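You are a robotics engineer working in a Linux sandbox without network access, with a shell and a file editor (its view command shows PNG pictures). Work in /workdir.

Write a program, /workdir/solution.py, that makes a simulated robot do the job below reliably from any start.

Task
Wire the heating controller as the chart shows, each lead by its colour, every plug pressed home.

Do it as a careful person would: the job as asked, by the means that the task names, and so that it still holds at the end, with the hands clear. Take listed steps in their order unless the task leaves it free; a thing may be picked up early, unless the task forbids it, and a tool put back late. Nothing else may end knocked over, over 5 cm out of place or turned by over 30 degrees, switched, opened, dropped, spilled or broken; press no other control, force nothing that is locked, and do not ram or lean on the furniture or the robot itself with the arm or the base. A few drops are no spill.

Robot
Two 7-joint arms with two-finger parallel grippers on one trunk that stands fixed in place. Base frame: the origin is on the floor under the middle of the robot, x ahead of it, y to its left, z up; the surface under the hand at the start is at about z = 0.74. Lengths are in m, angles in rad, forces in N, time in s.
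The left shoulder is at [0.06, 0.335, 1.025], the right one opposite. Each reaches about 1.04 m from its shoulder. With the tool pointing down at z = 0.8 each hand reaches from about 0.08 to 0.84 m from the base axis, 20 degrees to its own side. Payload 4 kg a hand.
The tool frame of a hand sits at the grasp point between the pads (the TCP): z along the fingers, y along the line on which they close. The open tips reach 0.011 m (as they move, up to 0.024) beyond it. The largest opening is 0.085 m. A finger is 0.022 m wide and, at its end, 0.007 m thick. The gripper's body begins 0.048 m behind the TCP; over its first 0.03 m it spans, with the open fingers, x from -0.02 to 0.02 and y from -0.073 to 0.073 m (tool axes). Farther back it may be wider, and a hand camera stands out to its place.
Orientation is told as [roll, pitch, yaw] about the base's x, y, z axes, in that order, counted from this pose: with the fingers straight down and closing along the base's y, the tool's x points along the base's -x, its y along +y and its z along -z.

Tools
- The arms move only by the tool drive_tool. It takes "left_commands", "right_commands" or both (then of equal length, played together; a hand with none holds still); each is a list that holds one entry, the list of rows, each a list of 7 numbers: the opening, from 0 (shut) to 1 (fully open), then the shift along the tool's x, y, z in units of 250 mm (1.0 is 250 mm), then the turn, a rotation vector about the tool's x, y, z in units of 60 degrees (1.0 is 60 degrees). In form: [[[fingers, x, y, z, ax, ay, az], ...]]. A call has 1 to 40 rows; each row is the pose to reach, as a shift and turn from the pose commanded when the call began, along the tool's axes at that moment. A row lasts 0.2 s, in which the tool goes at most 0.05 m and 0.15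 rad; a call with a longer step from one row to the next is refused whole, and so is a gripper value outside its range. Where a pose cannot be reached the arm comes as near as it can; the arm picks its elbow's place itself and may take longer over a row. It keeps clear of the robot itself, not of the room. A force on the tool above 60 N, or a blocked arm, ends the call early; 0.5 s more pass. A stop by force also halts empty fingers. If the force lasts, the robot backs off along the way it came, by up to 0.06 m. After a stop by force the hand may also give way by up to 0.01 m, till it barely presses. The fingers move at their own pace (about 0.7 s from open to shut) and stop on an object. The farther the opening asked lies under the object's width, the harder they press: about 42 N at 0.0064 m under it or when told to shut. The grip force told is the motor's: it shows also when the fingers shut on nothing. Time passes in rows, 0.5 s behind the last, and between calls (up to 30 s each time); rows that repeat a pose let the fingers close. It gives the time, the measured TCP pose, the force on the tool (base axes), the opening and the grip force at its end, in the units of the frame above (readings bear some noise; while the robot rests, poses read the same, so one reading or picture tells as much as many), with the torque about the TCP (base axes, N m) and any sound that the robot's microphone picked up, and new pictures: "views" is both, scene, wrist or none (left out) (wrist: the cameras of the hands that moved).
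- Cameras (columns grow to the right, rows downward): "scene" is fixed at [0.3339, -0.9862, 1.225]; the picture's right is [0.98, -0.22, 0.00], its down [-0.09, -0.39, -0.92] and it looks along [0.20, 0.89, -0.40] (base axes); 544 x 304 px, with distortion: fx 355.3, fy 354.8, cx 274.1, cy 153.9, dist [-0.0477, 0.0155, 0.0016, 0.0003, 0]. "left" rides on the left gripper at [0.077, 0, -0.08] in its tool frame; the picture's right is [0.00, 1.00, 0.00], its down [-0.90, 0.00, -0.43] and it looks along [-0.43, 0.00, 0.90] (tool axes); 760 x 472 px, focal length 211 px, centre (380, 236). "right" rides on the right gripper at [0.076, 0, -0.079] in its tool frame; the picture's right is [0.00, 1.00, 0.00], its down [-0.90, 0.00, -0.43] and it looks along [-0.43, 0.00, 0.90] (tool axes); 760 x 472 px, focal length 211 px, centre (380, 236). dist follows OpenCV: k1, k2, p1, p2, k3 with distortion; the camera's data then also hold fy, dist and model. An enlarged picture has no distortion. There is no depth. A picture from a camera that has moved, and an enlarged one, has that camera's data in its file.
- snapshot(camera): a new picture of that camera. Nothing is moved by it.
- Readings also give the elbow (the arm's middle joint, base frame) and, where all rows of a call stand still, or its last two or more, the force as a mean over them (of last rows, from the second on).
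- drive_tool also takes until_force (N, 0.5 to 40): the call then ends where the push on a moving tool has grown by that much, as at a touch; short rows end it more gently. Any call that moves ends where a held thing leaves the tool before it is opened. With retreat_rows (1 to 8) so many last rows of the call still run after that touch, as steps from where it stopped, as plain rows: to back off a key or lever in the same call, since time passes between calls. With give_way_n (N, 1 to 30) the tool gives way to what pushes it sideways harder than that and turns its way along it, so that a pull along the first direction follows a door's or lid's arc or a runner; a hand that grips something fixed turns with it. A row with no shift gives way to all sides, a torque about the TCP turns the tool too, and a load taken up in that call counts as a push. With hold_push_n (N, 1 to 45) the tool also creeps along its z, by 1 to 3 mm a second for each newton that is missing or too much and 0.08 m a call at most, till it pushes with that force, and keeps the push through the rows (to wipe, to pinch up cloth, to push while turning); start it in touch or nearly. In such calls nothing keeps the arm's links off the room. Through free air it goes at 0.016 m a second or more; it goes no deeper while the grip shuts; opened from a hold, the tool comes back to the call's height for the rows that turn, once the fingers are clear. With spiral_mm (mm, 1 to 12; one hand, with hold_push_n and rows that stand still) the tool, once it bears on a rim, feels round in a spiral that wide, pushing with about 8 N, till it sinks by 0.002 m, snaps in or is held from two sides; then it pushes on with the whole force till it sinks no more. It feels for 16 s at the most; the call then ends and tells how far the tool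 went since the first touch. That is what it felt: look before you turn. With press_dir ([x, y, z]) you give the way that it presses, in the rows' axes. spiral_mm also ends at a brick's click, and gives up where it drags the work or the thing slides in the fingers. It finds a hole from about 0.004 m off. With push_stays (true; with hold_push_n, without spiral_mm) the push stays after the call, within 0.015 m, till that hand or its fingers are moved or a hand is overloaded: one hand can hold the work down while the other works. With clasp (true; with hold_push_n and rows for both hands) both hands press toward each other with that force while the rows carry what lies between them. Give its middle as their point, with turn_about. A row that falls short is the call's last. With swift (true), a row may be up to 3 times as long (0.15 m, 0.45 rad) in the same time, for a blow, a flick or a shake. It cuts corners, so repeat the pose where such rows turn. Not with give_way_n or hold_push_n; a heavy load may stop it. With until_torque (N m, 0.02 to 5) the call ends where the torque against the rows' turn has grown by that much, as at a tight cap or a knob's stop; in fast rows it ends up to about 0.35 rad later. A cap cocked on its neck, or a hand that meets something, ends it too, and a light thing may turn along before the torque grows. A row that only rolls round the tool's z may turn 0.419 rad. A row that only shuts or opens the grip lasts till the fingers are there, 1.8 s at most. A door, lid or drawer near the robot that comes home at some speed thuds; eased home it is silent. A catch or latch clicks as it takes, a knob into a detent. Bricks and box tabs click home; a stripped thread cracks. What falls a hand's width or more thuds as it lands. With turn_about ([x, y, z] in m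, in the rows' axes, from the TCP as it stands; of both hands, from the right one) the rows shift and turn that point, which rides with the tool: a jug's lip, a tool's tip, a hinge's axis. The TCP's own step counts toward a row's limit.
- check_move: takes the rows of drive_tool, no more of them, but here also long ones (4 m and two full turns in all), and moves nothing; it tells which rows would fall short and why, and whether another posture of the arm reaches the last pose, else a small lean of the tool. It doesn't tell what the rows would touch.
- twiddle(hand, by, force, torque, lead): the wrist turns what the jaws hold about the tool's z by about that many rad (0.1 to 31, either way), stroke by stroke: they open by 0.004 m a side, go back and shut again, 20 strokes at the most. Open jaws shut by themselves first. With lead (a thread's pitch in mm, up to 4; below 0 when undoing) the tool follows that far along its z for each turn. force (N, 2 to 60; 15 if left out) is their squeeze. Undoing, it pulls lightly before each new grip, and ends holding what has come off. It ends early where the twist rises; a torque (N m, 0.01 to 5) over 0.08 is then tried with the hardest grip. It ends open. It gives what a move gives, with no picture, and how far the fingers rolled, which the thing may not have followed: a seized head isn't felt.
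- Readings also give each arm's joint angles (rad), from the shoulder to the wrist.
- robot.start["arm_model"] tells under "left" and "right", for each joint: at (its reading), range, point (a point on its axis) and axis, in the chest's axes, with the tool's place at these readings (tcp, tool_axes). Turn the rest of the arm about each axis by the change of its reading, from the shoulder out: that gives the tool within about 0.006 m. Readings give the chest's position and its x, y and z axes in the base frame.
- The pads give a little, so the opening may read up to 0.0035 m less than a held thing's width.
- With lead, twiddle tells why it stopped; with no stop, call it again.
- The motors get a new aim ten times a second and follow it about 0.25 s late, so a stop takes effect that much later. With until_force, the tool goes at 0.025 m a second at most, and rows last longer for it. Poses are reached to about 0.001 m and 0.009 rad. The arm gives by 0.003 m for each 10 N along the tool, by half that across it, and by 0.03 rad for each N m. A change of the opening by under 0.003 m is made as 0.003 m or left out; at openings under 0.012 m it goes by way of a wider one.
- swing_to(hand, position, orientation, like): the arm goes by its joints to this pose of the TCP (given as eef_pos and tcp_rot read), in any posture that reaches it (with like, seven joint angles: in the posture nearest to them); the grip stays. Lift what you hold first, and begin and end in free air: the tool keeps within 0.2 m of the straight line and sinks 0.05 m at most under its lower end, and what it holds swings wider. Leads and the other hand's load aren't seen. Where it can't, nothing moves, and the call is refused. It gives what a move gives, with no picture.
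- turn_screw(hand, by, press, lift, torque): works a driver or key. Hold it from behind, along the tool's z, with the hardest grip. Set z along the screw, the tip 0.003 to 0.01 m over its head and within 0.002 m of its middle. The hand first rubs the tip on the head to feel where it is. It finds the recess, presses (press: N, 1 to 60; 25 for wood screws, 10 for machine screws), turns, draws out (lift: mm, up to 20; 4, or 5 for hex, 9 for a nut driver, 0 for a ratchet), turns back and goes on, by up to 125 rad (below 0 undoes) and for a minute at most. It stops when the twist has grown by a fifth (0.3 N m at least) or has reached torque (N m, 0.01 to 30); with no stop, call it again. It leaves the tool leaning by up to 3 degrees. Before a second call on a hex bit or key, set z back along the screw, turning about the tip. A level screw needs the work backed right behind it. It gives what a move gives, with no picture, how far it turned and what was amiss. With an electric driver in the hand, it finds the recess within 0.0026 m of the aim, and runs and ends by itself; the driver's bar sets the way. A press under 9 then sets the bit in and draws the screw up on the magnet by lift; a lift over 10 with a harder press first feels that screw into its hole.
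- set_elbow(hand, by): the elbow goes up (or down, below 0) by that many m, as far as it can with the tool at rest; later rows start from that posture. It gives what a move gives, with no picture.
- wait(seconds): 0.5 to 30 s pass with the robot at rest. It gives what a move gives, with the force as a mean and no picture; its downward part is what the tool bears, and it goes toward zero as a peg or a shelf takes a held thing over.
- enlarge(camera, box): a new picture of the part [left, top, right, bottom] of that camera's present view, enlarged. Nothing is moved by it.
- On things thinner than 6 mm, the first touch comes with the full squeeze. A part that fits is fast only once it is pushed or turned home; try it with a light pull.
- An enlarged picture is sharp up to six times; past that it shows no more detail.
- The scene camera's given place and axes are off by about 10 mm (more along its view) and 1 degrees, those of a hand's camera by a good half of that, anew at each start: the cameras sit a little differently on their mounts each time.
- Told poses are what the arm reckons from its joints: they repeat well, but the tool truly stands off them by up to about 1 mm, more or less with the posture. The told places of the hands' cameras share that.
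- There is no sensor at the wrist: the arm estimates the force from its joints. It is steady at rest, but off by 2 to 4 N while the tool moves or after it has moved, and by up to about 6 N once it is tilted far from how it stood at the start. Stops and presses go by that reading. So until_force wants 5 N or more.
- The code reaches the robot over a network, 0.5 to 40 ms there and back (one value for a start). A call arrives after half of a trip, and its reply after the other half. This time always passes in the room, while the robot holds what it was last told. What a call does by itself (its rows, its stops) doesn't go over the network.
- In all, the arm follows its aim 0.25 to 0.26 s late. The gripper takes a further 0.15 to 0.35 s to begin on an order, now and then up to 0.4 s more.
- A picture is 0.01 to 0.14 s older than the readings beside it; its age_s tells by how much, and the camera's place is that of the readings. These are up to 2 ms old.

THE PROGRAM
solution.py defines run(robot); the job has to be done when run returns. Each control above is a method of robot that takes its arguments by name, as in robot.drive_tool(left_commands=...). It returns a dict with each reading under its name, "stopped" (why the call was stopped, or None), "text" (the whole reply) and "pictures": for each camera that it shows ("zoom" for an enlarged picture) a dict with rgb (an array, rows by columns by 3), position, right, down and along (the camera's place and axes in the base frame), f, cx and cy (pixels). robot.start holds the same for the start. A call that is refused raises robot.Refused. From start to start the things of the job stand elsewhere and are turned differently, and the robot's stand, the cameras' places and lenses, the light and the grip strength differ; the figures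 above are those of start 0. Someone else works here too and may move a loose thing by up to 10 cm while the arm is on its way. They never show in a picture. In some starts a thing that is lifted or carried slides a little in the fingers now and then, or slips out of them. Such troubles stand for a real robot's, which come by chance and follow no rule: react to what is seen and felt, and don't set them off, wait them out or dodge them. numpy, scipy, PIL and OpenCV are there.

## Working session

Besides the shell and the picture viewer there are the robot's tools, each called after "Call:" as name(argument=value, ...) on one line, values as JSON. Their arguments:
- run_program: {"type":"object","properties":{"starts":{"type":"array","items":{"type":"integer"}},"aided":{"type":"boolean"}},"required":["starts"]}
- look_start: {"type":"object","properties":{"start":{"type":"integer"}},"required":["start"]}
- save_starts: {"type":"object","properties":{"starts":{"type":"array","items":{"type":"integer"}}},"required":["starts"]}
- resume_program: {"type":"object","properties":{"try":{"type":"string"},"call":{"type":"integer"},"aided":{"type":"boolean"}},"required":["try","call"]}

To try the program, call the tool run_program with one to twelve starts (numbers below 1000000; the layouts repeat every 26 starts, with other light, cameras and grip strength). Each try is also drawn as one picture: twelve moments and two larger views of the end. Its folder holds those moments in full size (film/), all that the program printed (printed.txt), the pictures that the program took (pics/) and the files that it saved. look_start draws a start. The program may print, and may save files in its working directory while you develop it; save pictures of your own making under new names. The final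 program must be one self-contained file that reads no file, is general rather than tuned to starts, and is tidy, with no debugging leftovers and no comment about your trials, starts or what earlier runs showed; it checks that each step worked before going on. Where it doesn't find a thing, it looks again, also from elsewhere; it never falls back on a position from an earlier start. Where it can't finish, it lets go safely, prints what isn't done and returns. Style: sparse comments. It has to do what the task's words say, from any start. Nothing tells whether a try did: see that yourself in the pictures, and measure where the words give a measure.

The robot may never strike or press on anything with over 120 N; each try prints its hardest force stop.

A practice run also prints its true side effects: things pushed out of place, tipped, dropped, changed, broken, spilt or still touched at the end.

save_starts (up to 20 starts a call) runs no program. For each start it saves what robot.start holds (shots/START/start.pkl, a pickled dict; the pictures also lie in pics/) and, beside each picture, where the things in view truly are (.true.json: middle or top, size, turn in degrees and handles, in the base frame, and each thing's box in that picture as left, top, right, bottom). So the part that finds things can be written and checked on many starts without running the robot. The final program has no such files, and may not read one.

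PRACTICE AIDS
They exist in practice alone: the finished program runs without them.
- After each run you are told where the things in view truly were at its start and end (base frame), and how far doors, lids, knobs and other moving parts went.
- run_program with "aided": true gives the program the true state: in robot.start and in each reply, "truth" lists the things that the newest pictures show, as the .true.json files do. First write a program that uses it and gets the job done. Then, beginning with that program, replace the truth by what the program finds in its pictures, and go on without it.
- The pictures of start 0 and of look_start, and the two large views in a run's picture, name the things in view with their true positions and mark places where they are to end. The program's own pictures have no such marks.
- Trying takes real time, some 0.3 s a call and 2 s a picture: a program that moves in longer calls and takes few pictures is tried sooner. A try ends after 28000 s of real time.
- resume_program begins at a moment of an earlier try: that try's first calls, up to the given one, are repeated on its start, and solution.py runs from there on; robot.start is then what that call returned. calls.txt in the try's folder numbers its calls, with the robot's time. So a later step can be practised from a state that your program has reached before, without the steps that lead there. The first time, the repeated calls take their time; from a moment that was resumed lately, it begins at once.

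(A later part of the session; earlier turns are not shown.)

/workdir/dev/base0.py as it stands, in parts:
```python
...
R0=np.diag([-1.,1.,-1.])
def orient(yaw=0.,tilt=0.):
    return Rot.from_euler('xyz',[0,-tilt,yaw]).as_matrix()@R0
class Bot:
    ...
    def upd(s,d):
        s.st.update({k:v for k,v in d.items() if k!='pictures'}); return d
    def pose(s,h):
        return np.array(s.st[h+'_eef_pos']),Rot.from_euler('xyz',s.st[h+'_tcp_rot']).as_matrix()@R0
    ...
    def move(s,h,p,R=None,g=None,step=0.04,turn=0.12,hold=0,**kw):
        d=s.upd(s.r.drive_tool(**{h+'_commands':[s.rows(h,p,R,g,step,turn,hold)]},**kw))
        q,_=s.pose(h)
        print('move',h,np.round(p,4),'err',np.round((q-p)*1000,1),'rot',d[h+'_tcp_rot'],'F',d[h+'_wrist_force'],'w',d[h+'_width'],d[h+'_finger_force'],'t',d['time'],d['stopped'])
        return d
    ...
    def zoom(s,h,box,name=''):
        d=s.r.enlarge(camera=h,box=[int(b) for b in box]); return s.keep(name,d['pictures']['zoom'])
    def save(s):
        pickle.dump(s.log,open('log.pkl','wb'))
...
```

View /workdir/tmp/a.png

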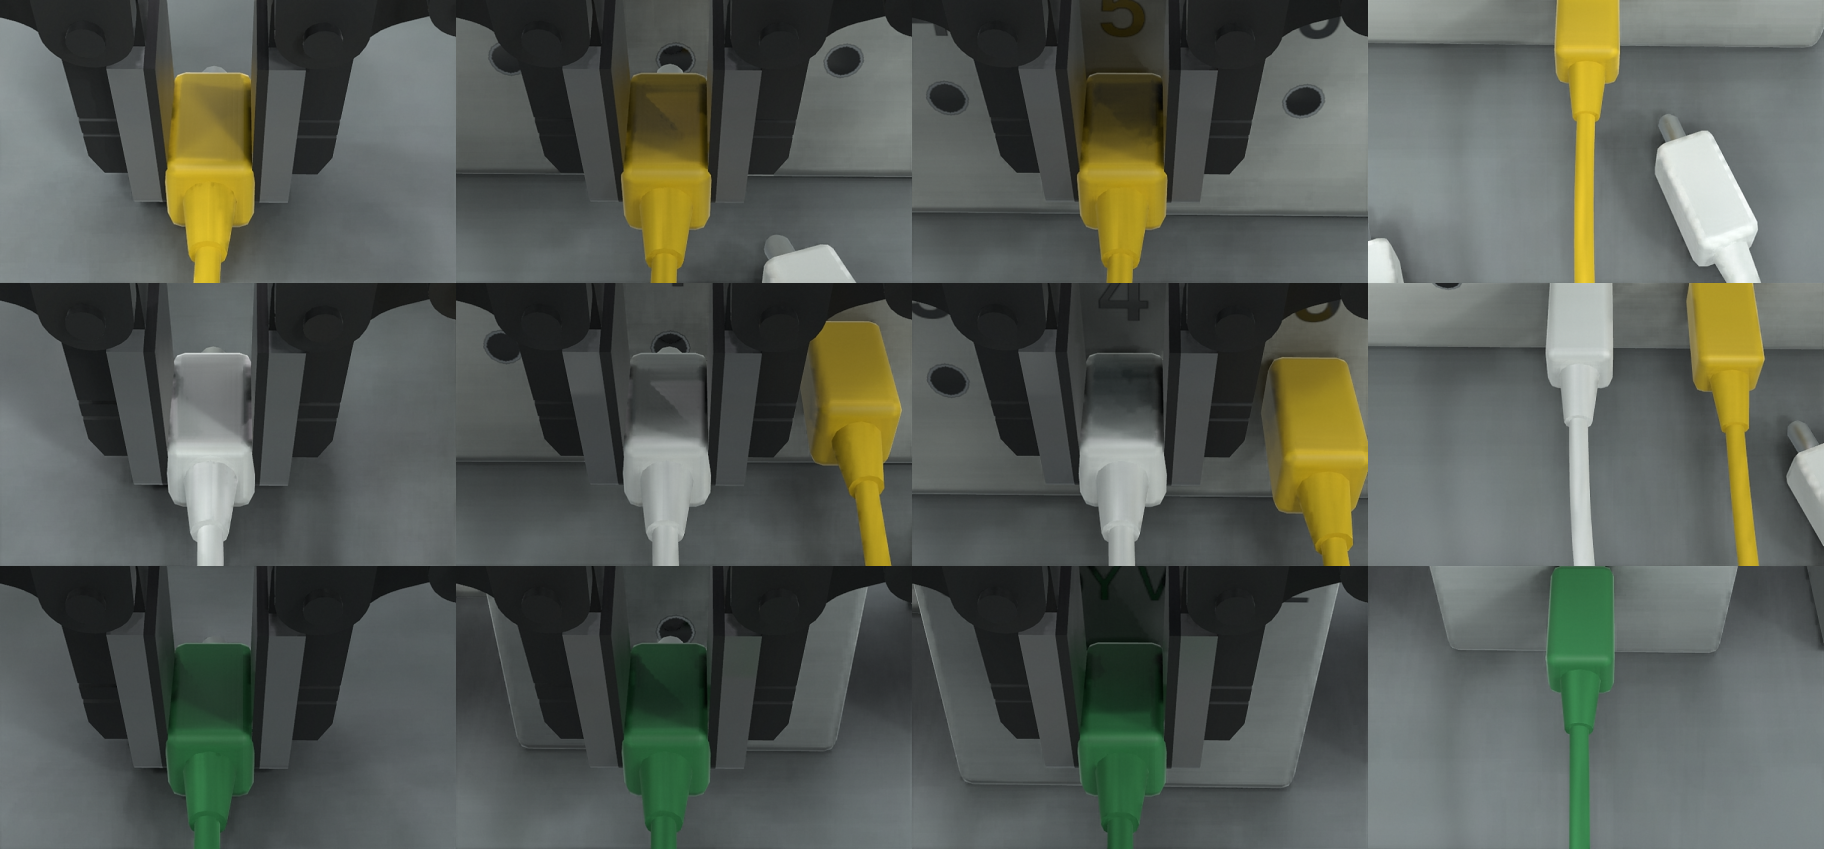

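View /workdir/runs/007_start0/film.png

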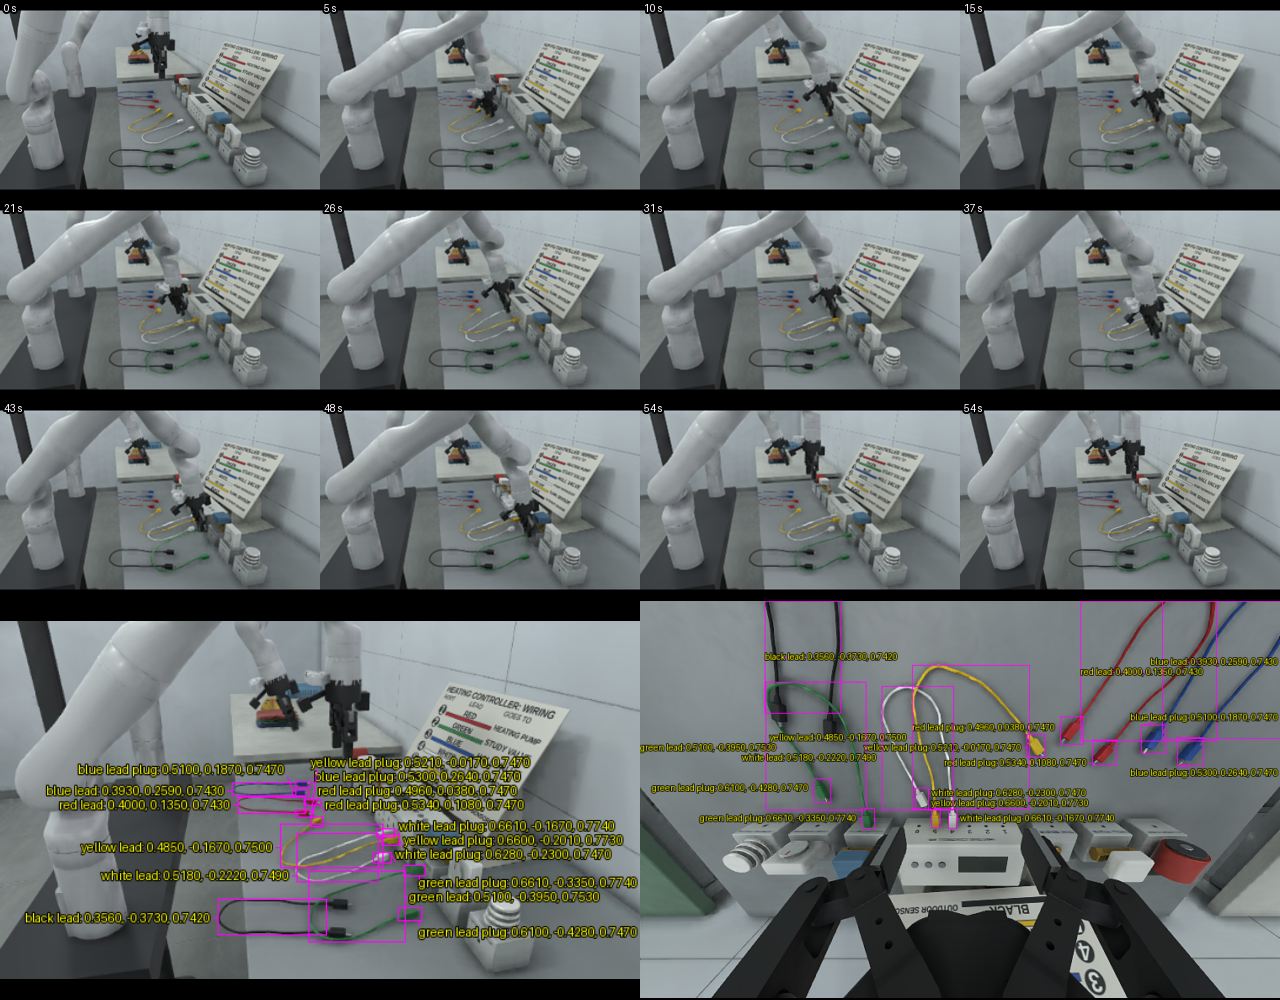

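```bash
cd /workdir; cat >> dev/base0.py <<'EOF'
class Cmd:
    """tracks the commanded pose exactly"""
    def __init__(s,b,h):
        s.b=b;s.h=h;s.p,s.R=b.pose(h)
    def to(s,p,R=None,g=None,step=0.02,hold=1,say=True,**kw):
        b=s.b;h=s.h;R=s.R if R is None else R
        g=b.grip[h] if g is None else g; b.grip[h]=g
        d=s.R.T@(np.array(p)-s.p); w=Rot.from_matrix(s.R.T@R).as_rotvec()
        n=int(max(1,np.ceil(np.linalg.norm(d)/step),np.ceil(np.linalg.norm(w)/.1)))
        rows=[[float(g)]+list(map(float,d*min(k,n)/n/0.25))+list(map(float,w*min(k,n)/n/(np.pi/3))) for k in range(1,n+1+hold)]
        d=b.upd(b.r.drive_tool(**{h+'_commands':[rows]},**kw)); s.p=np.array(p,float);s.R=R
        if say: print('  to',np.round(p,4),'err',np.round((b.pose(h)[0]-p)*1000,1),'rot',d[h+'_tcp_rot'],'F',d[h+'_wrist_force'],'w',d[h+'_width'],d.get('heard'),d['stopped'])
        return d
EOF
cat dev/base0.py > solution.py; cat >> solution.py <<'EOF'
def run(robot):
    b=Bot(robot); D=np.radians; t0=time.time()
    tilt=D(10); h='right'
    def tcp(body,yaw,clear=0.001,dt=0):
        R=orient(yaw,tilt); off=np.array([0,0,-0.0075+clear+0.011*np.sin(tilt)])-0.0245*R[:,2]
        R2=orient(yaw,tilt+dt)
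        return np.array(body)+R2@R.T@off,R2
    def plugs(name):
        return [(t['centre'],t['yaw']+90,t['tilt']) for t in b.st['truth'] if t['name']==name+' lead plug']
    def look(n):
        b.zoom(h,[317,235,443,313],n+'z'); print(n,plugs(col))
    b.move('left',[0.5,0.25,0.95],orient(0,D(20)))
    col,c,yaw,S,clear='green',[.599,-.349],8,np.array([0.6754,-0.335,0.774]),0.001
    yaw=D(yaw); body=np.array(c+[.7475])+0.001*np.array([np.cos(yaw),np.sin(yaw),0])
    p,R=tcp(body,yaw,clear)
    b.move(h,p+[0,0,0.04],R,g=0.3,hold=2)
    a=Cmd(b,h)
    a.to(p,R); a.to(p,g=0,hold=5); look('shut')
    a.to(p+[0,0,0.04])
    for dy,dz,dt,dyaw in((0,0,0,0),(1,0,0,0),(2,0,0,0),(3,0,0,0),(0,1.5,0,0),(0,-1.5,0,0),(0,2.5,0,0),(0,-2.5,0,0),(0,0,4,0),(0,0,-4,0),(0,0,7,0),(0,0,-7,0),(0,0,0,4),(0,0,0,7)):
        print('TRY',dy,dz,dt,dyaw)
        ax=orient(D(dyaw),D(dt))@R0.T@[1,0,0]
        p,R=tcp(S+[0,dy/1000,dz/1000]-0.023*ax,D(dyaw),clear,D(dt))
        a.to(p-0.004*ax,R,hold=2)
        a.to(p+0.005*ax,step=0.003)
        a.to(p+0.011*ax,step=0.003)
        a.to(p+0.017*ax,step=0.003)
        look('in')
        if dy==dz==dt==dyaw==0:
            for k in (0.009,0.007,0.005,0.003,0.001,-0.001,-0.003,-0.006): a.to(p+k*ax)
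        a.to(p-0.015*ax,step=0.005)
    print(time.time()-t0)
    b.save()
EOF
```

```text
(no output)
```

Call:
run_program(starts=[0], aided=true)

```text
start 0: the program ran to its end; ended at 118 s after 98 calls; force stops 0; side effects: heat green lead a is still touched; picture: runs/008_start0/film.png
truly, at the start (base frame, m): red lead middle [0.4, 0.135, 0.743]; red lead plug middle [0.534, 0.108, 0.747], turned -119.0 degrees; red lead plug middle [0.496, 0.038, 0.747], turned -119.0 degrees; blue lead middle [0.393, 0.259, 0.743]; blue lead plug middle [0.53, 0.264, 0.747], turned -105.0 degrees; blue lead plug middle [0.51, 0.187, 0.747], turned -105.0 degrees; yellow lead middle [0.438, -0.127, 0.743]; yellow lead plug middle [0.521, -0.017, 0.747], turned -54.0 degrees; yellow lead plug middle [0.568, -0.082, 0.747], turned -54.0 degrees; green lead middle [0.477, -0.408, 0.745]; green lead plug middle [0.599, -0.349, 0.747], turned -82.0 degrees; green lead plug middle [0.61, -0.428, 0.747], turned -82.0 degrees; white lead middle [0.49, -0.238, 0.743]; white lead plug middle [0.6, -0.155, 0.747], turned -70.0 degrees; white lead plug middle [0.627, -0.23, 0.747], turned -70.0 degrees; black lead middle [0.356, -0.373, 0.742]
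truly, at the end (base frame, m): red lead middle [0.4, 0.135, 0.743]; red lead plug middle [0.534, 0.108, 0.747], turned -119.0 degrees; red lead plug middle [0.496, 0.038, 0.747], turned -119.0 degrees; blue lead middle [0.393, 0.259, 0.743]; blue lead plug middle [0.53, 0.264, 0.747], turned -105.0 degrees; blue lead plug middle [0.51, 0.187, 0.747], turned -105.0 degrees; yellow lead middle [0.438, -0.127, 0.743]; yellow lead plug middle [0.521, -0.017, 0.747], turned -54.0 degrees; yellow lead plug middle [0.568, -0.082, 0.747], turned -54.0 degrees; green lead middle [0.497, -0.397, 0.751]; green lead plug middle [0.637, -0.339, 0.774], turned -83.0 degrees; green lead plug middle [0.61, -0.428, 0.747], turned -78.0 degrees; white lead middle [0.49, -0.238, 0.743]; white lead plug middle [0.6, -0.155, 0.747], turned -70.0 degrees; white lead plug middle [0.627, -0.23, 0.747], turned -70.0 degrees; black lead middle [0.356, -0.373, 0.742]

  to [ 0.6569 -0.335   0.7914] err [-7.7  0.  -0.6] rot [-0.007, -0.281, 0.0] F [-14.6, -2.0, 2.2] w 0.0147 None None
  to [ 0.6628 -0.335   0.7921] err [-12.3  -0.3  -0.7] rot [-0.007, -0.272, 0.0] F [-25.0, -1.9, 4.8] w 0.0147 None None
in [([0.655, -0.335, 0.771], 0.0, 98), ([0.61, -0.428, 0.747], 12.0, 90)]
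  to [ 0.6311 -0.335   0.7882] err [0.2 0.5 1.7] rot [-0.005, -0.3, -0.002] F [2.2, -0.6, -2.7] w 0.0147 None None
TRY 0 0 -7 0
  to [ 0.6468 -0.335   0.7972] err [0.1 0.2 1.5] rot [-0.002, -0.056, -0.004] F [0.9, -0.6, -2.3] w 0.0147 None None
  to [ 0.6557 -0.335   0.7961] err [-2.2  0.   0.8] rot [-0.002, -0.049, -0.003] F [-6.8, -0.7, -1.1] w 0.0147 None None
  to [ 0.6616 -0.335   0.7954] err [-6.  -0.2  1.8] rot [-0.003, -0.042, -0.002] F [-15.2, -1.5, 3.0] w 0.0147 None None
  to [ 0.6676 -0.335   0.7946] err [-10.6   0.    2.5] rot [-0.005, -0.031, -0.002] F [-25.1, -1.5, 8.0] w 0.0147 None None
in [([0.657, -0.335, 0.776], 0.0, 84), ([0.61, -0.428, 0.747], 12.0, 90)]
  to [ 0.6358 -0.335   0.7985] err [-0.2 -0.2  1.6] rot [-0.002, -0.058, -0.003] F [1.8, -0.8, -1.0] w 0.0147 None None
TRY 0 0 0 4
  to [ 0.6442 -0.3372  0.7935] err [0.2 0.6 1.9] rot [-0.004, -0.171, 0.067] F [-1.1, -0.8, -2.5] w 0.0147 None None
  to [ 0.6532 -0.3366  0.7935] err [-2.3 -0.3 -0. ] rot [-0.005, -0.173, 0.067] F [-4.1, -1.9, -1.4] w 0.0147 None None
  to [ 0.6592 -0.3361  0.7935] err [-6.6 -0.8  0.3] rot [-0.005, -0.164, 0.068] F [-12.8, -1.8, 1.7] w 0.0147 None None
  to [ 0.6652 -0.3357  0.7935] err [-10.9  -1.1   0.7] rot [-0.007, -0.154, 0.068] F [-22.3, -3.0, 4.5] w 0.0147 None None
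in [([0.657, -0.337, 0.773], 4.0, 93), ([0.61, -0.428, 0.747], 12.0, 90)]
  to [ 0.6332 -0.3379  0.7935] err [0.5 0.4 1.4] rot [-0.004, -0.179, 0.066] F [2.5, 0.2, -0.7] w 0.0147 None None
TRY 0 0 0 7
  to [ 0.6444 -0.3388  0.7935] err [-0.2  0.3  1.2] rot [-0.002, -0.173, 0.122] F [0.7, -1.0, -1.1] w 0.0147 None None
  to [ 0.6533 -0.3377  0.7935] err [-2.1 -0.7  0.2] rot [-0.004, -0.166, 0.122] F [-4.8, -0.8, -1.9] w 0.0147 None None
  to [ 0.6593 -0.337   0.7935] err [-6.9 -1.2  0.5] rot [-0.003, -0.155, 0.121] F [-14.6, -2.1, 1.9] w 0.0147 None None
  to [ 0.6652 -0.3362  0.7935] err [-11.6  -1.6   0.9] rot [-0.007, -0.147, 0.12] F [-24.9, -3.0, 5.4] w 0.0147 None None
in [([0.656, -0.338, 0.773], 7.0, 92), ([0.61, -0.428, 0.747], 12.0, 90)]
  to [ 0.6335 -0.3401  0.7935] err [0.7 0.1 2.1] rot [-0.005, -0.178, 0.12] F [1.0, 1.0, -0.6] w 0.0147 None None
255.32469773292542
```

```bash
cd /workdir; cat runs/008_start0/printed.txt | cut -c1-200
```

```text
move left [0.5  0.25 0.95] err [-0.6 -0.4 -0.3] rot [-0.002, -0.347, 0.002] F [1.1, -1.8, 1.5] w 0.0851 0.2 t 1.6 None
move right [ 0.5958 -0.3495  0.807 ] err [ 0.  -0.  -0.5] rot [0.004, -0.173, 0.141] F [2.4, -1.3, -0.7] w 0.0253 0.1 t 3.9 None
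  to [ 0.5958 -0.3495  0.767 ] err [0.2 0.3 0.7] rot [-0.007, -0.176, 0.143] F [0.7, -2.7, 1.1] w 0.0253 None None
  to [ 0.5958 -0.3495  0.767 ] err [0.3 0.3 0.8] rot [-0.007, -0.176, 0.143] F [1.0, -2.4, 1.6] w 0.0147 None None
shut [([0.599, -0.349, 0.748], 8.0, 90), ([0.61, -0.428, 0.747], 8.0, 90)]
  to [ 0.5958 -0.3495  0.807 ] err [0.4 0.4 0.5] rot [-0.007, -0.176, 0.143] F [0.8, -0.2, -0.6] w 0.0147 None None
TRY 0 0 0 0
  to [ 0.6441 -0.335   0.7935] err [0.3 0.2 0.8] rot [-0.005, -0.18, 0.003] F [-3.0, 0.4, -0.5] w 0.0147 None None
  to [ 0.6531 -0.335   0.7935] err [-2.  -0.2  0.5] rot [-0.005, -0.173, 0.002] F [-8.4, -0.7, 0.5] w 0.0147 None None
  to [ 0.6591 -0.335   0.7935] err [-5.7 -0.2  0.8] rot [-0.007, -0.166, 0.003] F [-15.2, -0.7, 2.4] w 0.0147 None None
  to [ 0.6651 -0.335   0.7935] err [-7.  -0.2  0.9] rot [-0.007, -0.164, 0.001] F [-16.9, -0.9, 2.9] w 0.0147 snap None
in [([0.661, -0.335, 0.774], 0.0, 90), ([0.61, -0.428, 0.747], 10.0, 90)]
  to [ 0.6571 -0.335   0.7935] err [ 0.6 -0.3  0.7] rot [-0.005, -0.176, 0.003] F [-2.4, -0.1, -1.3] w 0.0147 None None
  to [ 0.6551 -0.335   0.7935] err [ 2.5 -0.2  0.6] rot [-0.005, -0.183, 0.002] F [2.3, -0.5, -2.4] w 0.0147 None None
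  to [ 0.6531 -0.335   0.7935] err [ 4.2 -0.2  0.5] rot [-0.003, -0.185, -0.002] F [6.1, -0.9, -3.5] w 0.0147 None None
  to [ 0.6511 -0.335   0.7935] err [ 4.3 -0.2  0.3] rot [-0.003, -0.185, 0.0] F [7.9, -0.2, -3.2] w 0.0147 None None
  to [ 0.6491 -0.335   0.7935] err [-0.1 -0.2  0.6] rot [-0.004, -0.176, 0.0] F [-0.1, -0.2, -1.0] w 0.0147 pop None
  to [ 0.6471 -0.335   0.7935] err [0.4 0.  0.6] rot [-0.004, -0.176, 0.002] F [2.0, 1.2, -1.6] w 0.0147 None None
  to [ 0.6451 -0.335   0.7935] err [0.9 0.2 0.7] rot [-0.004, -0.176, 0.002] F [2.1, 1.3, -2.1] w 0.0147 None None
  to [ 0.6421 -0.335   0.7935] err [-0.  -0.1  0.3] rot [-0.004, -0.176, 0.002] F [2.7, 0.8, -1.4] w 0.0147 None None
  to [ 0.6331 -0.335   0.7935] err [0.1 0.1 0.6] rot [-0.004, -0.176, 0.0] F [3.4, 0.5, -1.8] w 0.0147 None None
TRY 1 0 0 0
  to [ 0.6441 -0.334   0.7935] err [0.2 0.2 0.2] rot [-0.004, -0.176, 0.002] F [-0.4, 0.0, -2.1] w 0.0147 None None
  to [ 0.6531 -0.334   0.7935] err [-2.  -1.2  0.6] rot [-0.006, -0.171, -0.001] F [-4.2, -1.5, 1.8] w 0.0147 None None
  to [ 0.6591 -0.334   0.7935] err [-5.6 -1.2  0.8] rot [-0.007, -0.164, 0.0] F [-11.3, -2.0, 3.9] w 0.0147 None None
  to [ 0.6651 -0.334   0.7935] err [-6.9 -1.2  0.8] rot [-0.007, -0.162, 0.0] F [-14.2, -1.6, 5.1] w 0.0147 snap None
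in [([0.661, -0.335, 0.774], 0.0, 90), ([0.61, -0.428, 0.747], 10.0, 90)]
  to [ 0.6331 -0.334   0.7935] err [0.1 0.8 0.6] rot [-0.003, -0.176, 0.002] F [2.0, -2.4, -2.5] w 0.0147 pop None
TRY 2 0 0 0
  to [ 0.6441 -0.333   0.7935] err [-0.3 -0.4  0.5] rot [-0.003, -0.176, 0.002] F [0.1, -1.9, -1.5] w 0.0147 None None
  to [ 0.6531 -0.333   0.7935] err [-2.2 -1.9  0.6] rot [-0.007, -0.171, -0.003] F [-3.9, -3.3, 1.0] w 0.0147 None None
  to [ 0.6591 -0.333   0.7935] err [-5.8 -2.1  1. ] rot [-0.009, -0.164, -0.003] F [-11.2, -3.3, 4.0] w 0.0147 None None
  to [ 0.6651 -0.333   0.7935] err [-7.  -1.9  1. ] rot [-0.008, -0.162, 0.0] F [-14.7, -4.7, 4.1] w 0.0147 snap None
in [([0.661, -0.335, 0.774], 0.0, 90), ([0.61, -0.428, 0.747], 11.0, 90)]
  to [ 0.6331 -0.333   0.7935] err [0.5 0.6 0.6] rot [-0.003, -0.176, 0.002] F [2.5, -2.1, -0.8] w 0.0147 pop None
TRY 3 0 0 0
  to [ 0.6441 -0.332   0.7935] err [-0.2  0.3  0.7] rot [-0.003, -0.176, 0.002] F [0.9, -3.1, -0.9] w 0.0147 None None
  to [ 0.6531 -0.332   0.7935] err [-4.5  0.6 -0. ] rot [-0.004, -0.166, 0.0] F [-8.3, -2.4, 2.0] w 0.0147 None None
  to [ 0.6591 -0.332   0.7935] err [-10.2   0.6  -0.2] rot [-0.005, -0.155, 0.002] F [-18.6, -3.2, 5.3] w 0.0147 None None
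  to [ 0.6651 -0.332   0.7935] err [-16.    0.7   0.3] rot [-0.007, -0.14, 0.003] F [-30.1, -3.3, 7.3] w 0.0147 None None
in [([0.651, -0.331, 0.773], 0.0, 89), ([0.61, -0.428, 0.747], 11.0, 90)]
  to [ 0.6331 -0.332   0.7935] err [0.3 0.1 0.7] rot [-0.004, -0.176, 0.0] F [2.6, -0.8, -0.8] w 0.0147 None None
TRY 0 1.5 0 0
  to [ 0.6441 -0.335   0.795 ] err [-0.2  0.3  0.5] rot [-0.004, -0.176, 0.002] F [0.5, -1.0, -0.9] w 0.0147 None None
  to [ 0.6531 -0.335   0.795 ] err [-2.4 -0.3 -0.6] rot [-0.003, -0.168, 0.0] F [-2.0, -1.3, -1.5] w 0.0147 None None
  to [ 0.6591 -0.335   0.795 ] err [-5.6 -0.2 -0.5] rot [-0.005, -0.162, 0.0] F [-8.6, -2.2, 1.4] w 0.0147 None None
  to [ 0.6651 -0.335   0.795 ] err [-6.9 -0.2 -0.6] rot [-0.005, -0.161, 0.002] F [-12.8, -2.9, 3.2] w 0.0147 snap None
in [([0.661, -0.335, 0.774], 0.0, 90), ([0.61, -0.428, 0.747], 11.0, 90)]
  to [ 0.6331 -0.335   0.795 ] err [0.5 0.1 1. ] rot [-0.003, -0.176, 0.001] F [4.0, -1.0, 0.3] w 0.0147 pop None
TRY 0 -1.5 0 0
  to [ 0.6441 -0.335   0.792 ] err [0.3 0.4 0.4] rot [-0.003, -0.176, 0.001] F [-0.8, -1.9, -0.2] w 0.0147 None None
  to [ 0.6531 -0.335   0.792 ] err [-2.  -0.2  1.6] rot [-0.003, -0.173, -0.002] F [-8.0, -2.4, 2.8] w 0.0147 None None
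  to [ 0.6591 -0.335   0.792 ] err [-5.7 -0.3  1.9] rot [-0.005, -0.166, 0.0] F [-14.0, -2.7, 4.9] w 0.0147 None None
  to [ 0.6651 -0.335   0.792 ] err [-7.2 -0.2  2.2] rot [-0.005, -0.161, 0.0] F [-17.7, -3.4, 6.3] w 0.0147 snap None
in [([0.661, -0.335, 0.773], 0.0, 91), ([0.61, -0.428, 0.747], 11.0, 90)]
  to [ 0.6331 -0.335   0.792 ] err [0.7 0.3 0.9] rot [-0.003, -0.176, 0.0] F [1.4, -0.7, -0.8] w 0.0147 pop None
TRY 0 2.5 0 0
  to [ 0.6441 -0.335   0.796 ] err [-0.7  0.3  0.8] rot [-0.003, -0.176, 0.002] F [-0.5, -0.1, -2.0] w 0.0147 None None
  to [ 0.6531 -0.335   0.796 ] err [-2.7 -0.2 -2. ] rot [-0.005, -0.166, 0.002] F [-3.5, -1.5, -3.6] w 0.0147 None None
  to [ 0.6591 -0.335   0.796 ] err [-5.5 -0.3 -1.7] rot [-0.006, -0.159, 0.001] F [-10.0, -2.1, -1.4] w 0.0147 None None
  to [ 0.6651 -0.335   0.796 ] err [-6.9 -0.1 -1.7] rot [-0.005, -0.155, 0.002] F [-12.9, -1.6, -1.0] w 0.0147 snap None
in [([0.661, -0.335, 0.774], 0.0, 91), ([0.61, -0.428, 0.747], 11.0, 90)]
  to [ 0.6331 -0.335   0.796 ] err [0.3 0.  1.1] rot [-0.003, -0.176, 0.0] F [1.9, -1.4, -2.8] w 0.0147 pop None
TRY 0 -2.5 0 0
  to [ 0.6441 -0.335   0.791 ] err [-0.1  0.1  0.8] rot [-0.003, -0.176, 0.002] F [0.7, -1.5, -1.1] w 0.0147 None None
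  to [ 0.6531 -0.335   0.791 ] err [-3.7  0.3  1.2] rot [-0.004, -0.167, 0.0] F [-8.9, -2.9, 2.0] w 0.0147 None None
  to [ 0.6591 -0.335   0.791 ] err [-9.4  0.3  1.5] rot [-0.005, -0.157, 0.002] F [-18.7, -3.0, 5.2] w 0.0147 None None
  to [ 0.6651 -0.335   0.791 ] err [-15.2   0.5   1.8] rot [-0.007, -0.143, 0.004] F [-31.6, -3.0, 10.1] w 0.0147 None None
in [([0.652, -0.335, 0.772], 0.0, 90), ([0.61, -0.428, 0.747], 11.0, 90)]
  to [ 0.6331 -0.335   0.791 ] err [0.1 0.6 0.8] rot [-0.003, -0.176, 0.002] F [-0.3, -0.6, -0.1] w 0.0147 None None
TRY 0 0 4 0
  to [ 0.6429 -0.335   0.7913] err [0.3 0.4 1. ] rot [0.0, -0.244, 0.0] F [-0.5, -0.6, -3.2] w 0.0147 None None
  to [ 0.6518 -0.335   0.7919] err [-2.3 -0.1  0.1] rot [-0.004, -0.242, 0.0] F [-5.3, -1.7, -1.8] w 0.0147 None None
  to [ 0.6578 -0.335   0.7924] err [-6.8 -0.2 -0.1] rot [-0.004, -0.234, 0.0] F [-13.8, -1.8, 1.3] w 0.0147 None None
  to [ 0.6638 -0.335   0.7928] err [-11.3  -0.2  -0.3] rot [-0.006, -0.224, 0.002] F [-21.9, -2.4, 2.6] w 0.0147 None None
in [([0.656, -0.335, 0.772], 0.0, 95), ([0.61, -0.428, 0.747], 11.0, 90)]
  to [ 0.6319 -0.335   0.7905] err [ 0.5 -0.5  1.1] rot [-0.003, -0.249, 0.0] F [3.3, -1.1, -1.9] w 0.0147 None None
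TRY 0 0 -4 0
  to [ 0.6456 -0.335   0.7957] err [0.1 0.5 0.8] rot [-0.002, -0.108, 0.0] F [0.0, 0.5, -1.8] w 0.0147 None None
  to [ 0.6546 -0.335   0.795 ] err [-2.7 -0.2  0.7] rot [-0.002, -0.099, 0.0] F [-5.7, 1.5, -0.1] w 0.0147 None None
  to [ 0.6605 -0.335   0.7946] err [-5.6 -0.2  1.3] rot [-0.003, -0.094, 0.0] F [-12.3, -0.1, 3.5] w 0.0147 None None
  to [ 0.6665 -0.335   0.7942] err [-7.   0.   1.5] rot [-0.003, -0.092, 0.0] F [-15.2, -0.3, 3.4] w 0.0147 snap None
in [([0.66, -0.335, 0.775], 0.0, 88), ([0.61, -0.428, 0.747], 12.0, 90)]
  to [ 0.6346 -0.335   0.7964] err [0.1 0.1 1. ] rot [-0.002, -0.108, 0.0] F [3.8, -0.4, -2.5] w 0.0147 pop None
TRY 0 0 7 0
  to [ 0.642  -0.335   0.7896] err [0.2 0.3 1.8] rot [-0.007, -0.298, 0.0] F [2.8, -1.9, -1.3] w 0.0147 None None
  to [ 0.6509 -0.335   0.7907] err [-2.2  0.  -0.3] rot [-0.009, -0.291, -0.002] F [-4.7, -1.6, 0.2] w 0.0147 None None
  to [ 0.6569 -0.335   0.7914] err [-7.7  0.  -0.6] rot [-0.007, -0.281, 0.0] F [-14.6, -2.0, 2.2] w 0.0147 None None
  to [ 0.6628 -0.335   0.7921] err [-12.3  -0.3  -0.7] rot [-0.007, -0.272, 0.0] F [-25.0, -1.9, 4.8] w 0.0147 None None
in [([0.655, -0.335, 0.771], 0.0, 98), ([0.61, -0.428, 0.747], 12.0, 90)]
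  to [ 0.6311 -0.335   0.7882] err [0.2 0.5 1.7] rot [-0.005, -0.3, -0.002] F [2.2, -0.6, -2.7] w 0.0147 None None
TRY 0 0 -7 0
  to [ 0.6468 -0.335   0.7972] err [0.1 0.2 1.5] rot [-0.002, -0.056, -0.004] F [0.9, -0.6, -2.3] w 0.0147 None None
  to [ 0.6557 -0.335   0.7961] err [-2.2  0.   0.8] rot [-0.002, -0.049, -0.003] F [-6.8, -0.7, -1.1] w 0.0147 None None
  to [ 0.6616 -0.335   0.7954] err [-6.  -0.2  1.8] rot [-0.003, -0.042, -0.002] F [-15.2, -1.5, 3.0] w 0.0147 None None
  to [ 0.6676 -0.335   0.7946] err [-10.6   0.    2.5] rot [-0.005, -0.031, -0.002] F [-25.1, -1.5, 8.0] w 0.0147 None None
in [([0.657, -0.335, 0.776], 0.0, 84), ([0.61, -0.428, 0.747], 12.0, 90)]
  to [ 0.6358 -0.335   0.7985] err [-0.2 -0.2  1.6] rot [-0.002, -0.058, -0.003] F [1.8, -0.8, -1.0] w 0.0147 None None
TRY 0 0 0 4
  to [ 0.6442 -0.3372  0.7935] err [0.2 0.6 1.9] rot [-0.004, -0.171, 0.067] F [-1.1, -0.8, -2.5] w 0.0147 None None
  to [ 0.6532 -0.3366  0.7935] err [-2.3 -0.3 -0. ] rot [-0.005, -0.173, 0.067] F [-4.1, -1.9, -1.4] w 0.0147 None None
  to [ 0.6592 -0.3361  0.7935] err [-6.6 -0.8  0.3] rot [-0.005, -0.164, 0.068] F [-12.8, -1.8, 1.7] w 0.0147 None None
  to [ 0.6652 -0.3357  0.7935] err [-10.9  -1.1   0.7] rot [-0.007, -0.154, 0.068] F [-22.3, -3.0, 4.5] w 0.0147 None None
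in [([0.657, -0.337, 0.773], 4.0, 93), ([0.61, -0.428, 0.747], 12.0, 90)]
  to [ 0.6332 -0.3379  0.7935] err [0.5 0.4 1.4] rot [-0.004, -0.179, 0.066] F [2.5, 0.2, -0.7] w 0.0147 None None
TRY 0 0 0 7
  to [ 0.6444 -0.3388  0.7935] err [-0.2  0.3  1.2] rot [-0.002, -0.173, 0.122] F [0.7, -1.0, -1.1] w 0.0147 None None
  to [ 0.6533 -0.3377  0.7935] err [-2.1 -0.7  0.2] rot [-0.004, -0.166, 0.122] F [-4.8, -0.8, -1.9] w 0.0147 None None
  to [ 0.6593 -0.337   0.7935] err [-6.9 -1.2  0.5] rot [-0.003, -0.155, 0.121] F [-14.6, -2.1, 1.9] w 0.0147 None None
  to [ 0.6652 -0.3362  0.7935] err [-11.6  -1.6   0.9] rot [-0.007, -0.147, 0.12] F [-24.9, -3.0, 5.4] w 0.0147 None None
in [([0.656, -0.338, 0.773], 7.0, 92), ([0.61, -0.428, 0.747], 12.0, 90)]
  to [ 0.6335 -0.3401  0.7935] err [0.7 0.1 2.1] rot [-0.005, -0.178, 0.12] F [1.0, 1.0, -0.6] w 0.0147 None None
255.32469773292542
```

```bash
cd /workdir; cat dev/base0.py > solution.py; cat >> solution.py <<'EOF'
def run(robot):
    b=Bot(robot); D=np.radians; t0=time.time()
    b.move('left',[0.52,0.25,0.92],orient(0,D(10)))
    b.move('right',[0.52,-0.25,0.92],orient(0,D(10)))
    first=0
    for h,sg in(('left',1),('right',-1)):
        o='left' if h=='right' else 'right'
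        b.move(h,[0.52,0.25*sg,0.92],orient(0,D(10)))
        b.move(o,[0.45,-0.45*sg,0.95],orient(0,D(10)))
        for x in (0.42,0.55,0.65,0.72):
            for y in (-0.2,-0.1,0.0,0.2,0.4,0.55):
                s=''
                for yaw in (-90,-60,-40,0,40,90,150):
                    t=time.time()
                    d=robot.check_move(**{h+'_commands':[b.rows(h,[x,y*sg,0.77],orient(D(yaw)*sg,D(10)),step=0.05,turn=0.15)]})
                    if first<7 or (yaw==0 and y==-0.2): print(d.keys(),d['text'],time.time()-t); first+=1
                    s+=' | '+d['text'][:14]
                print(h,x,y*sg,s)
        if h=='left': print(time.time()-t0)
    print(time.time()-t0)
EOF
```

```text
(no output)
```

Call:
run_program(starts=[0], aided=true)

```text
start 0: the program ran to its end; ended at 16 s after 342 calls; force stops 0; side effects: none; picture: runs/009_start0/film.png
truly, at the start (base frame, m): red lead middle [0.4, 0.135, 0.743]; red lead plug middle [0.534, 0.108, 0.747], turned -119.0 degrees; red lead plug middle [0.496, 0.038, 0.747], turned -119.0 degrees; blue lead middle [0.393, 0.259, 0.743]; blue lead plug middle [0.53, 0.264, 0.747], turned -105.0 degrees; blue lead plug middle [0.51, 0.187, 0.747], turned -105.0 degrees; yellow lead middle [0.438, -0.127, 0.743]; yellow lead plug middle [0.521, -0.017, 0.747], turned -54.0 degrees; yellow lead plug middle [0.568, -0.082, 0.747], turned -54.0 degrees; green lead middle [0.477, -0.408, 0.745]; green lead plug middle [0.599, -0.349, 0.747], turned -82.0 degrees; green lead plug middle [0.61, -0.428, 0.747], turned -82.0 degrees; white lead middle [0.49, -0.238, 0.743]; white lead plug middle [0.6, -0.155, 0.747], turned -70.0 degrees; white lead plug middle [0.627, -0.23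, 0.747], turned -70.0 degrees; black lead middle [0.356, -0.373, 0.742]
truly, at the end (base frame, m): red lead middle [0.4, 0.135, 0.743]; red lead plug middle [0.534, 0.108, 0.747], turned -119.0 degrees; red lead plug middle [0.496, 0.038, 0.747], turned -119.0 degrees; blue lead middle [0.393, 0.259, 0.743]; blue lead plug middle [0.53, 0.264, 0.747], turned -105.0 degrees; blue lead plug middle [0.51, 0.187, 0.747], turned -105.0 degrees; yellow lead middle [0.438, -0.127, 0.743]; yellow lead plug middle [0.521, -0.017, 0.747], turned -54.0 degrees; yellow lead plug middle [0.568, -0.082, 0.747], turned -54.0 degrees; green lead middle [0.477, -0.408, 0.745]; green lead plug middle [0.599, -0.349, 0.747], turned -82.0 degrees; green lead plug middle [0.61, -0.428, 0.747], turned -82.0 degrees; white lead middle [0.49, -0.238, 0.743]; white lead plug middle [0.6, -0.155, 0.747], turned -70.0 degrees; white lead plug middle [0.627, -0.23, 0.747], turned -70.0 degrees; black lead middle [0.356, -0.373, 0.742]
ery row is i
right 0.55 -0.55  | right hand wou | right hand wou | right hand wou | every row is i | every row is i | every row is i | every row is i
dict_keys(['stopped', 'text', 'right hand would fall short', 'truth', 'pictures']) right hand would fall short: row 10 (row 10: joint 4 at its end (1 is at the shoulder); short by 0.024 m and 0.0 rad; no clear posture reaches the last pose from here; it does with the tool turned by [0.175, -0.192, 0.035] rad about the base axes) 0.6410558223724365
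right 0.65 0.2  | right hand wou | right hand wou | right hand wou | right hand wou | right hand wou | right hand wou | right hand wou
right 0.65 0.1  | right hand wou | right hand wou | every row is i | every row is i | every row is i | right hand wou | right hand wou
right 0.65 -0.0  | right hand wou | every row is i | every row is i | every row is i | every row is i | every row is i | every row is i
right 0.65 -0.2  | right hand wou | right hand wou | every row is i | every row is i | every row is i | every row is i | every row is i
right 0.65 -0.4  | right hand wou | right hand wou | right hand wou | every row is i | every row is i | every row is i | every row is i
right 0.65 -0.55  | right hand wou | right hand wou | right hand wou | every row is i | every row is i | every row is i | every row is i
dict_keys(['stopped', 'text', 'right hand would fall short', 'truth', 'pictures']) right hand would fall short: row 10, 11 (row 10: joint 4 at its end (1 is at the shoulder); short by 0.037 m and 0.0 rad; no clear posture reaches the last pose from here; it does with the tool turned by [0.367, -0.367, 0.07] rad about the base axes) 0.6844651699066162
right 0.72 0.2  | right hand wou | right hand wou | right hand wou | right hand wou | right hand wou | right hand wou | right hand wou
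right 0.72 0.1  | right hand wou | right hand wou | right hand wou | right hand wou | right hand wou | right hand wou | right hand wou
right 0.72 -0.0  | right hand wou | right hand wou | every row is i | every row is i | every row is i | right hand wou | right hand wou
right 0.72 -0.2  | right hand wou | right hand wou | every row is i | every row is i | every row is i | every row is i | every row is i
right 0.72 -0.4  | right hand wou | right hand wou | right hand wou | every row is i | every row is i | every row is i | every row is i
right 0.72 -0.55  | right hand wou | right hand wou | right hand wou | every row is i | every row is i | every row is i | every row is i
129.774151802063
```

```bash
cd /workdir; cat runs/009_start0/printed.txt | cut -c1-700
```

```text
move left [0.52 0.25 0.92] err [-0.3 -0.6 -0.1] rot [-0.002, -0.173, 0.0] F [0.3, -1.6, 1.1] w 0.0851 0.2 t 1.4 None
move right [ 0.52 -0.25  0.92] err [-0.3  0.2 -0.1] rot [0.002, -0.169, 0.004] F [2.5, 1.0, 0.3] w 0.0851 0.1 t 2.6 None
move left [0.52 0.25 0.92] err [-0.2  0.4  0.1] rot [0.0, -0.173, 0.0] F [1.4, -1.9, 1.2] w 0.0851 0.0 t 3.4 None
move right [ 0.45 -0.45  0.95] err [-1.   0.3  0.4] rot [0.0, -0.176, -0.002] F [1.7, 0.9, -0.4] w 0.0851 0.0 t 5.2 None
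dict_keys(['stopped', 'text', 'every row is in reach', 'truth', 'pictures']) every row is in reach 0.7116830348968506
dict_keys(['stopped', 'text', 'every row is in reach', 'truth', 'pictures']) every row is in reach 0.25676727294921875
dict_keys(['stopped', 'text', 'every row is in reach', 'truth', 'pictures']) every row is in reach 0.2491588592529297
dict_keys(['stopped', 'text', 'every row is in reach', 'truth', 'pictures']) every row is in reach 0.22166800498962402
dict_keys(['stopped', 'text', 'every row is in reach', 'truth', 'pictures']) every row is in reach 0.22612524032592773
dict_keys(['stopped', 'text', 'every row is in reach', 'truth', 'pictures']) every row is in reach 0.2696349620819092
dict_keys(['stopped', 'text', 'every row is in reach', 'truth', 'pictures']) every row is in reach 0.2610456943511963
left 0.42 -0.2  | every row is i | every row is i | every row is i | every row is i | every row is i | every row is i | every row is i
left 0.42 -0.1  | every row is i | every row is i | every row is i | every row is i | every row is i | every row is i | every row is i
left 0.42 0.0  | every row is i | every row is i | every row is i | every row is i | every row is i | every row is i | every row is i
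left 0.42 0.2  | left hand woul | every row is i | every row is i | every row is i | every row is i | every row is i | every row is i
left 0.42 0.4  | left hand woul | left hand woul | every row is i | every row is i | every row is i | every row is i | every row is i
left 0.42 0.55  | left hand woul | left hand woul | left hand woul | every row is i | every row is i | every row is i | every row is i
dict_keys(['stopped', 'text', 'every row is in reach', 'truth', 'pictures']) every row is in reach 0.23002028465270996
left 0.55 -0.2  | left hand woul | every row is i | every row is i | every row is i | every row is i | left hand woul | left hand woul
left 0.55 -0.1  | left hand woul | every row is i | every row is i | every row is i | every row is i | every row is i | every row is i
left 0.55 0.0  | left hand woul | every row is i | every row is i | every row is i | every row is i | every row is i | every row is i
left 0.55 0.2  | left hand woul | every row is i | every row is i | every row is i | every row is i | every row is i | every row is i
left 0.55 0.4  | left hand woul | left hand woul | every row is i | every row is i | every row is i | every row is i | every row is i
left 0.55 0.55  | left hand woul | left hand woul | left hand woul | every row is i | every row is i | every row is i | every row is i
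dict_keys(['stopped', 'text', 'left hand would fall short', 'truth', 'pictures']) left hand would fall short: row 10 (row 10: joint 4 at its end (1 is at the shoulder); short by 0.024 m and 0.0 rad; no clear posture reaches the last pose from here; it does with the tool turned by [-0.175, -0.192, -0.035] rad about the base axes) 0.5493290424346924
left 0.65 -0.2  | left hand woul | left hand woul | left hand woul | left hand woul | left hand woul | left hand woul | left hand woul
left 0.65 -0.1  | left hand woul | left hand woul | every row is i | every row is i | every row is i | left hand woul | left hand woul
left 0.65 0.0  | left hand woul | every row is i | every row is i | every row is i | every row is i | every row is i | every row is i
left 0.65 0.2  | left hand woul | left hand woul | every row is i | every row is i | every row is i | every row is i | every row is i
left 0.65 0.4  | left hand woul | left hand woul | left hand woul | every row is i | every row is i | every row is i | every row is i
left 0.65 0.55  | left hand woul | left hand woul | left hand woul | every row is i | every row is i | every row is i | every row is i
dict_keys(['stopped', 'text', 'left hand would fall short', 'truth', 'pictures']) left hand would fall short: row 10, 11 (row 10: joint 4 at its end (1 is at the shoulder); short by 0.037 m and 0.0 rad; no clear posture reaches the last pose from here; it does with the tool turned by [-0.367, -0.367, -0.07] rad about the base axes) 0.6220505237579346
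left 0.72 -0.2  | left hand woul | left hand woul | left hand woul | left hand woul | left hand woul | left hand woul | left hand woul
left 0.72 -0.1  | left hand woul | left hand woul | left hand woul | left hand woul | left hand woul | left hand woul | left hand woul
left 0.72 0.0  | left hand woul | left hand woul | every row is i | every row is i | every row is i | left hand woul | left hand woul
left 0.72 0.2  | left hand woul | left hand woul | every row is i | every row is i | every row is i | every row is i | every row is i
left 0.72 0.4  | left hand woul | left hand woul | left hand woul | every row is i | every row is i | every row is i | every row is i
left 0.72 0.55  | left hand woul | left hand woul | left hand woul | every row is i | every row is i | every row is i | every row is i
64.52237224578857
move right [ 0.52 -0.25  0.92] err [ 1.3 -1.2  0.1] rot [-0.002, -0.175, -0.002] F [1.0, 1.0, -1.9] w 0.0851 0.0 t 10.9 None
move left [0.45 0.45 0.95] err [ 0.7 -0.9 -0.4] rot [0.002, -0.176, 0.0] F [-0.1, -1.4, 2.5] w 0.0851 0.1 t 13.4 None
dict_keys(['stopped', 'text', 'every row is in reach', 'truth', 'pictures']) every row is in reach 0.22020983695983887
right 0.42 0.2  | every row is i | every row is i | every row is i | every row is i | every row is i | every row is i | every row is i
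right 0.42 0.1  | every row is i | every row is i | every row is i | every row is i | every row is i | every row is i | every row is i
right 0.42 -0.0  | every row is i | every row is i | every row is i | every row is i | every row is i | every row is i | every row is i
right 0.42 -0.2  | right hand wou | every row is i | every row is i | every row is i | every row is i | every row is i | every row is i
right 0.42 -0.4  | right hand wou | right hand wou | every row is i | every row is i | every row is i | every row is i | every row is i
right 0.42 -0.55  | right hand wou | right hand wou | right hand wou | every row is i | every row is i | every row is i | every row is i
dict_keys(['stopped', 'text', 'every row is in reach', 'truth', 'pictures']) every row is in reach 0.25110435485839844
right 0.55 0.2  | right hand wou | every row is i | every row is i | every row is i | every row is i | right hand wou | right hand wou
right 0.55 0.1  | right hand wou | every row is i | every row is i | every row is i | every row is i | every row is i | every row is i
right 0.55 -0.0  | right hand wou | every row is i | every row is i | every row is i | every row is i | every row is i | every row is i
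right 0.55 -0.2  | right hand wou | every row is i | every row is i | every row is i | every row is i | every row is i | every row is i
right 0.55 -0.4  | right hand wou | right hand wou | every row is i | every row is i | every row is i | every row is i | every row is i
right 0.55 -0.55  | right hand wou | right hand wou | right hand wou | every row is i | every row is i | every row is i | every row is i
dict_keys(['stopped', 'text', 'right hand would fall short', 'truth', 'pictures']) right hand would fall short: row 10 (row 10: joint 4 at its end (1 is at the shoulder); short by 0.024 m and 0.0 rad; no clear posture reaches the last pose from here; it does with the tool turned by [0.175, -0.192, 0.035] rad about the base axes) 0.6410558223724365
right 0.65 0.2  | right hand wou | right hand wou | right hand wou | right hand wou | right hand wou | right hand wou | right hand wou
right 0.65 0.1  | right hand wou | right hand wou | every row is i | every row is i | every row is i | right hand wou | right hand wou
right 0.65 -0.0  | right hand wou | every row is i | every row is i | every row is i | every row is i | every row is i | every row is i
right 0.65 -0.2  | right hand wou | right hand wou | every row is i | every row is i | every row is i | every row is i | every row is i
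right 0.65 -0.4  | right hand wou | right hand wou | right hand wou | every row is i | every row is i | every row is i | every row is i
right 0.65 -0.55  | right hand wou | right hand wou | right hand wou | every row is i | every row is i | every row is i | every row is i
dict_keys(['stopped', 'text', 'right hand would fall short', 'truth', 'pictures']) right hand would fall short: row 10, 11 (row 10: joint 4 at its end (1 is at the shoulder); short by 0.037 m and 0.0 rad; no clear posture reaches the last pose from here; it does with the tool turned by [0.367, -0.367, 0.07] rad about the base axes) 0.6844651699066162
right 0.72 0.2  | right hand wou | right hand wou | right hand wou | right hand wou | right hand wou | right hand wou | right hand wou
right 0.72 0.1  | right hand wou | right hand wou | right hand wou | right hand wou | right hand wou | right hand wou | right hand wou
right 0.72 -0.0  | right hand wou | right hand wou | every row is i | every row is i | every row is i | right hand wou | right hand wou
right 0.72 -0.2  | right hand wou | right hand wou | every row is i | every row is i | every row is i | every row is i | every row is i
right 0.72 -0.4  | right hand wou | right hand wou | right hand wou | every row is i | every row is i | every row is i | every row is i
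right 0.72 -0.55  | right hand wou | right hand wou | right hand wou | every row is i | every row is i | every row is i | every row is i
129.774151802063
```

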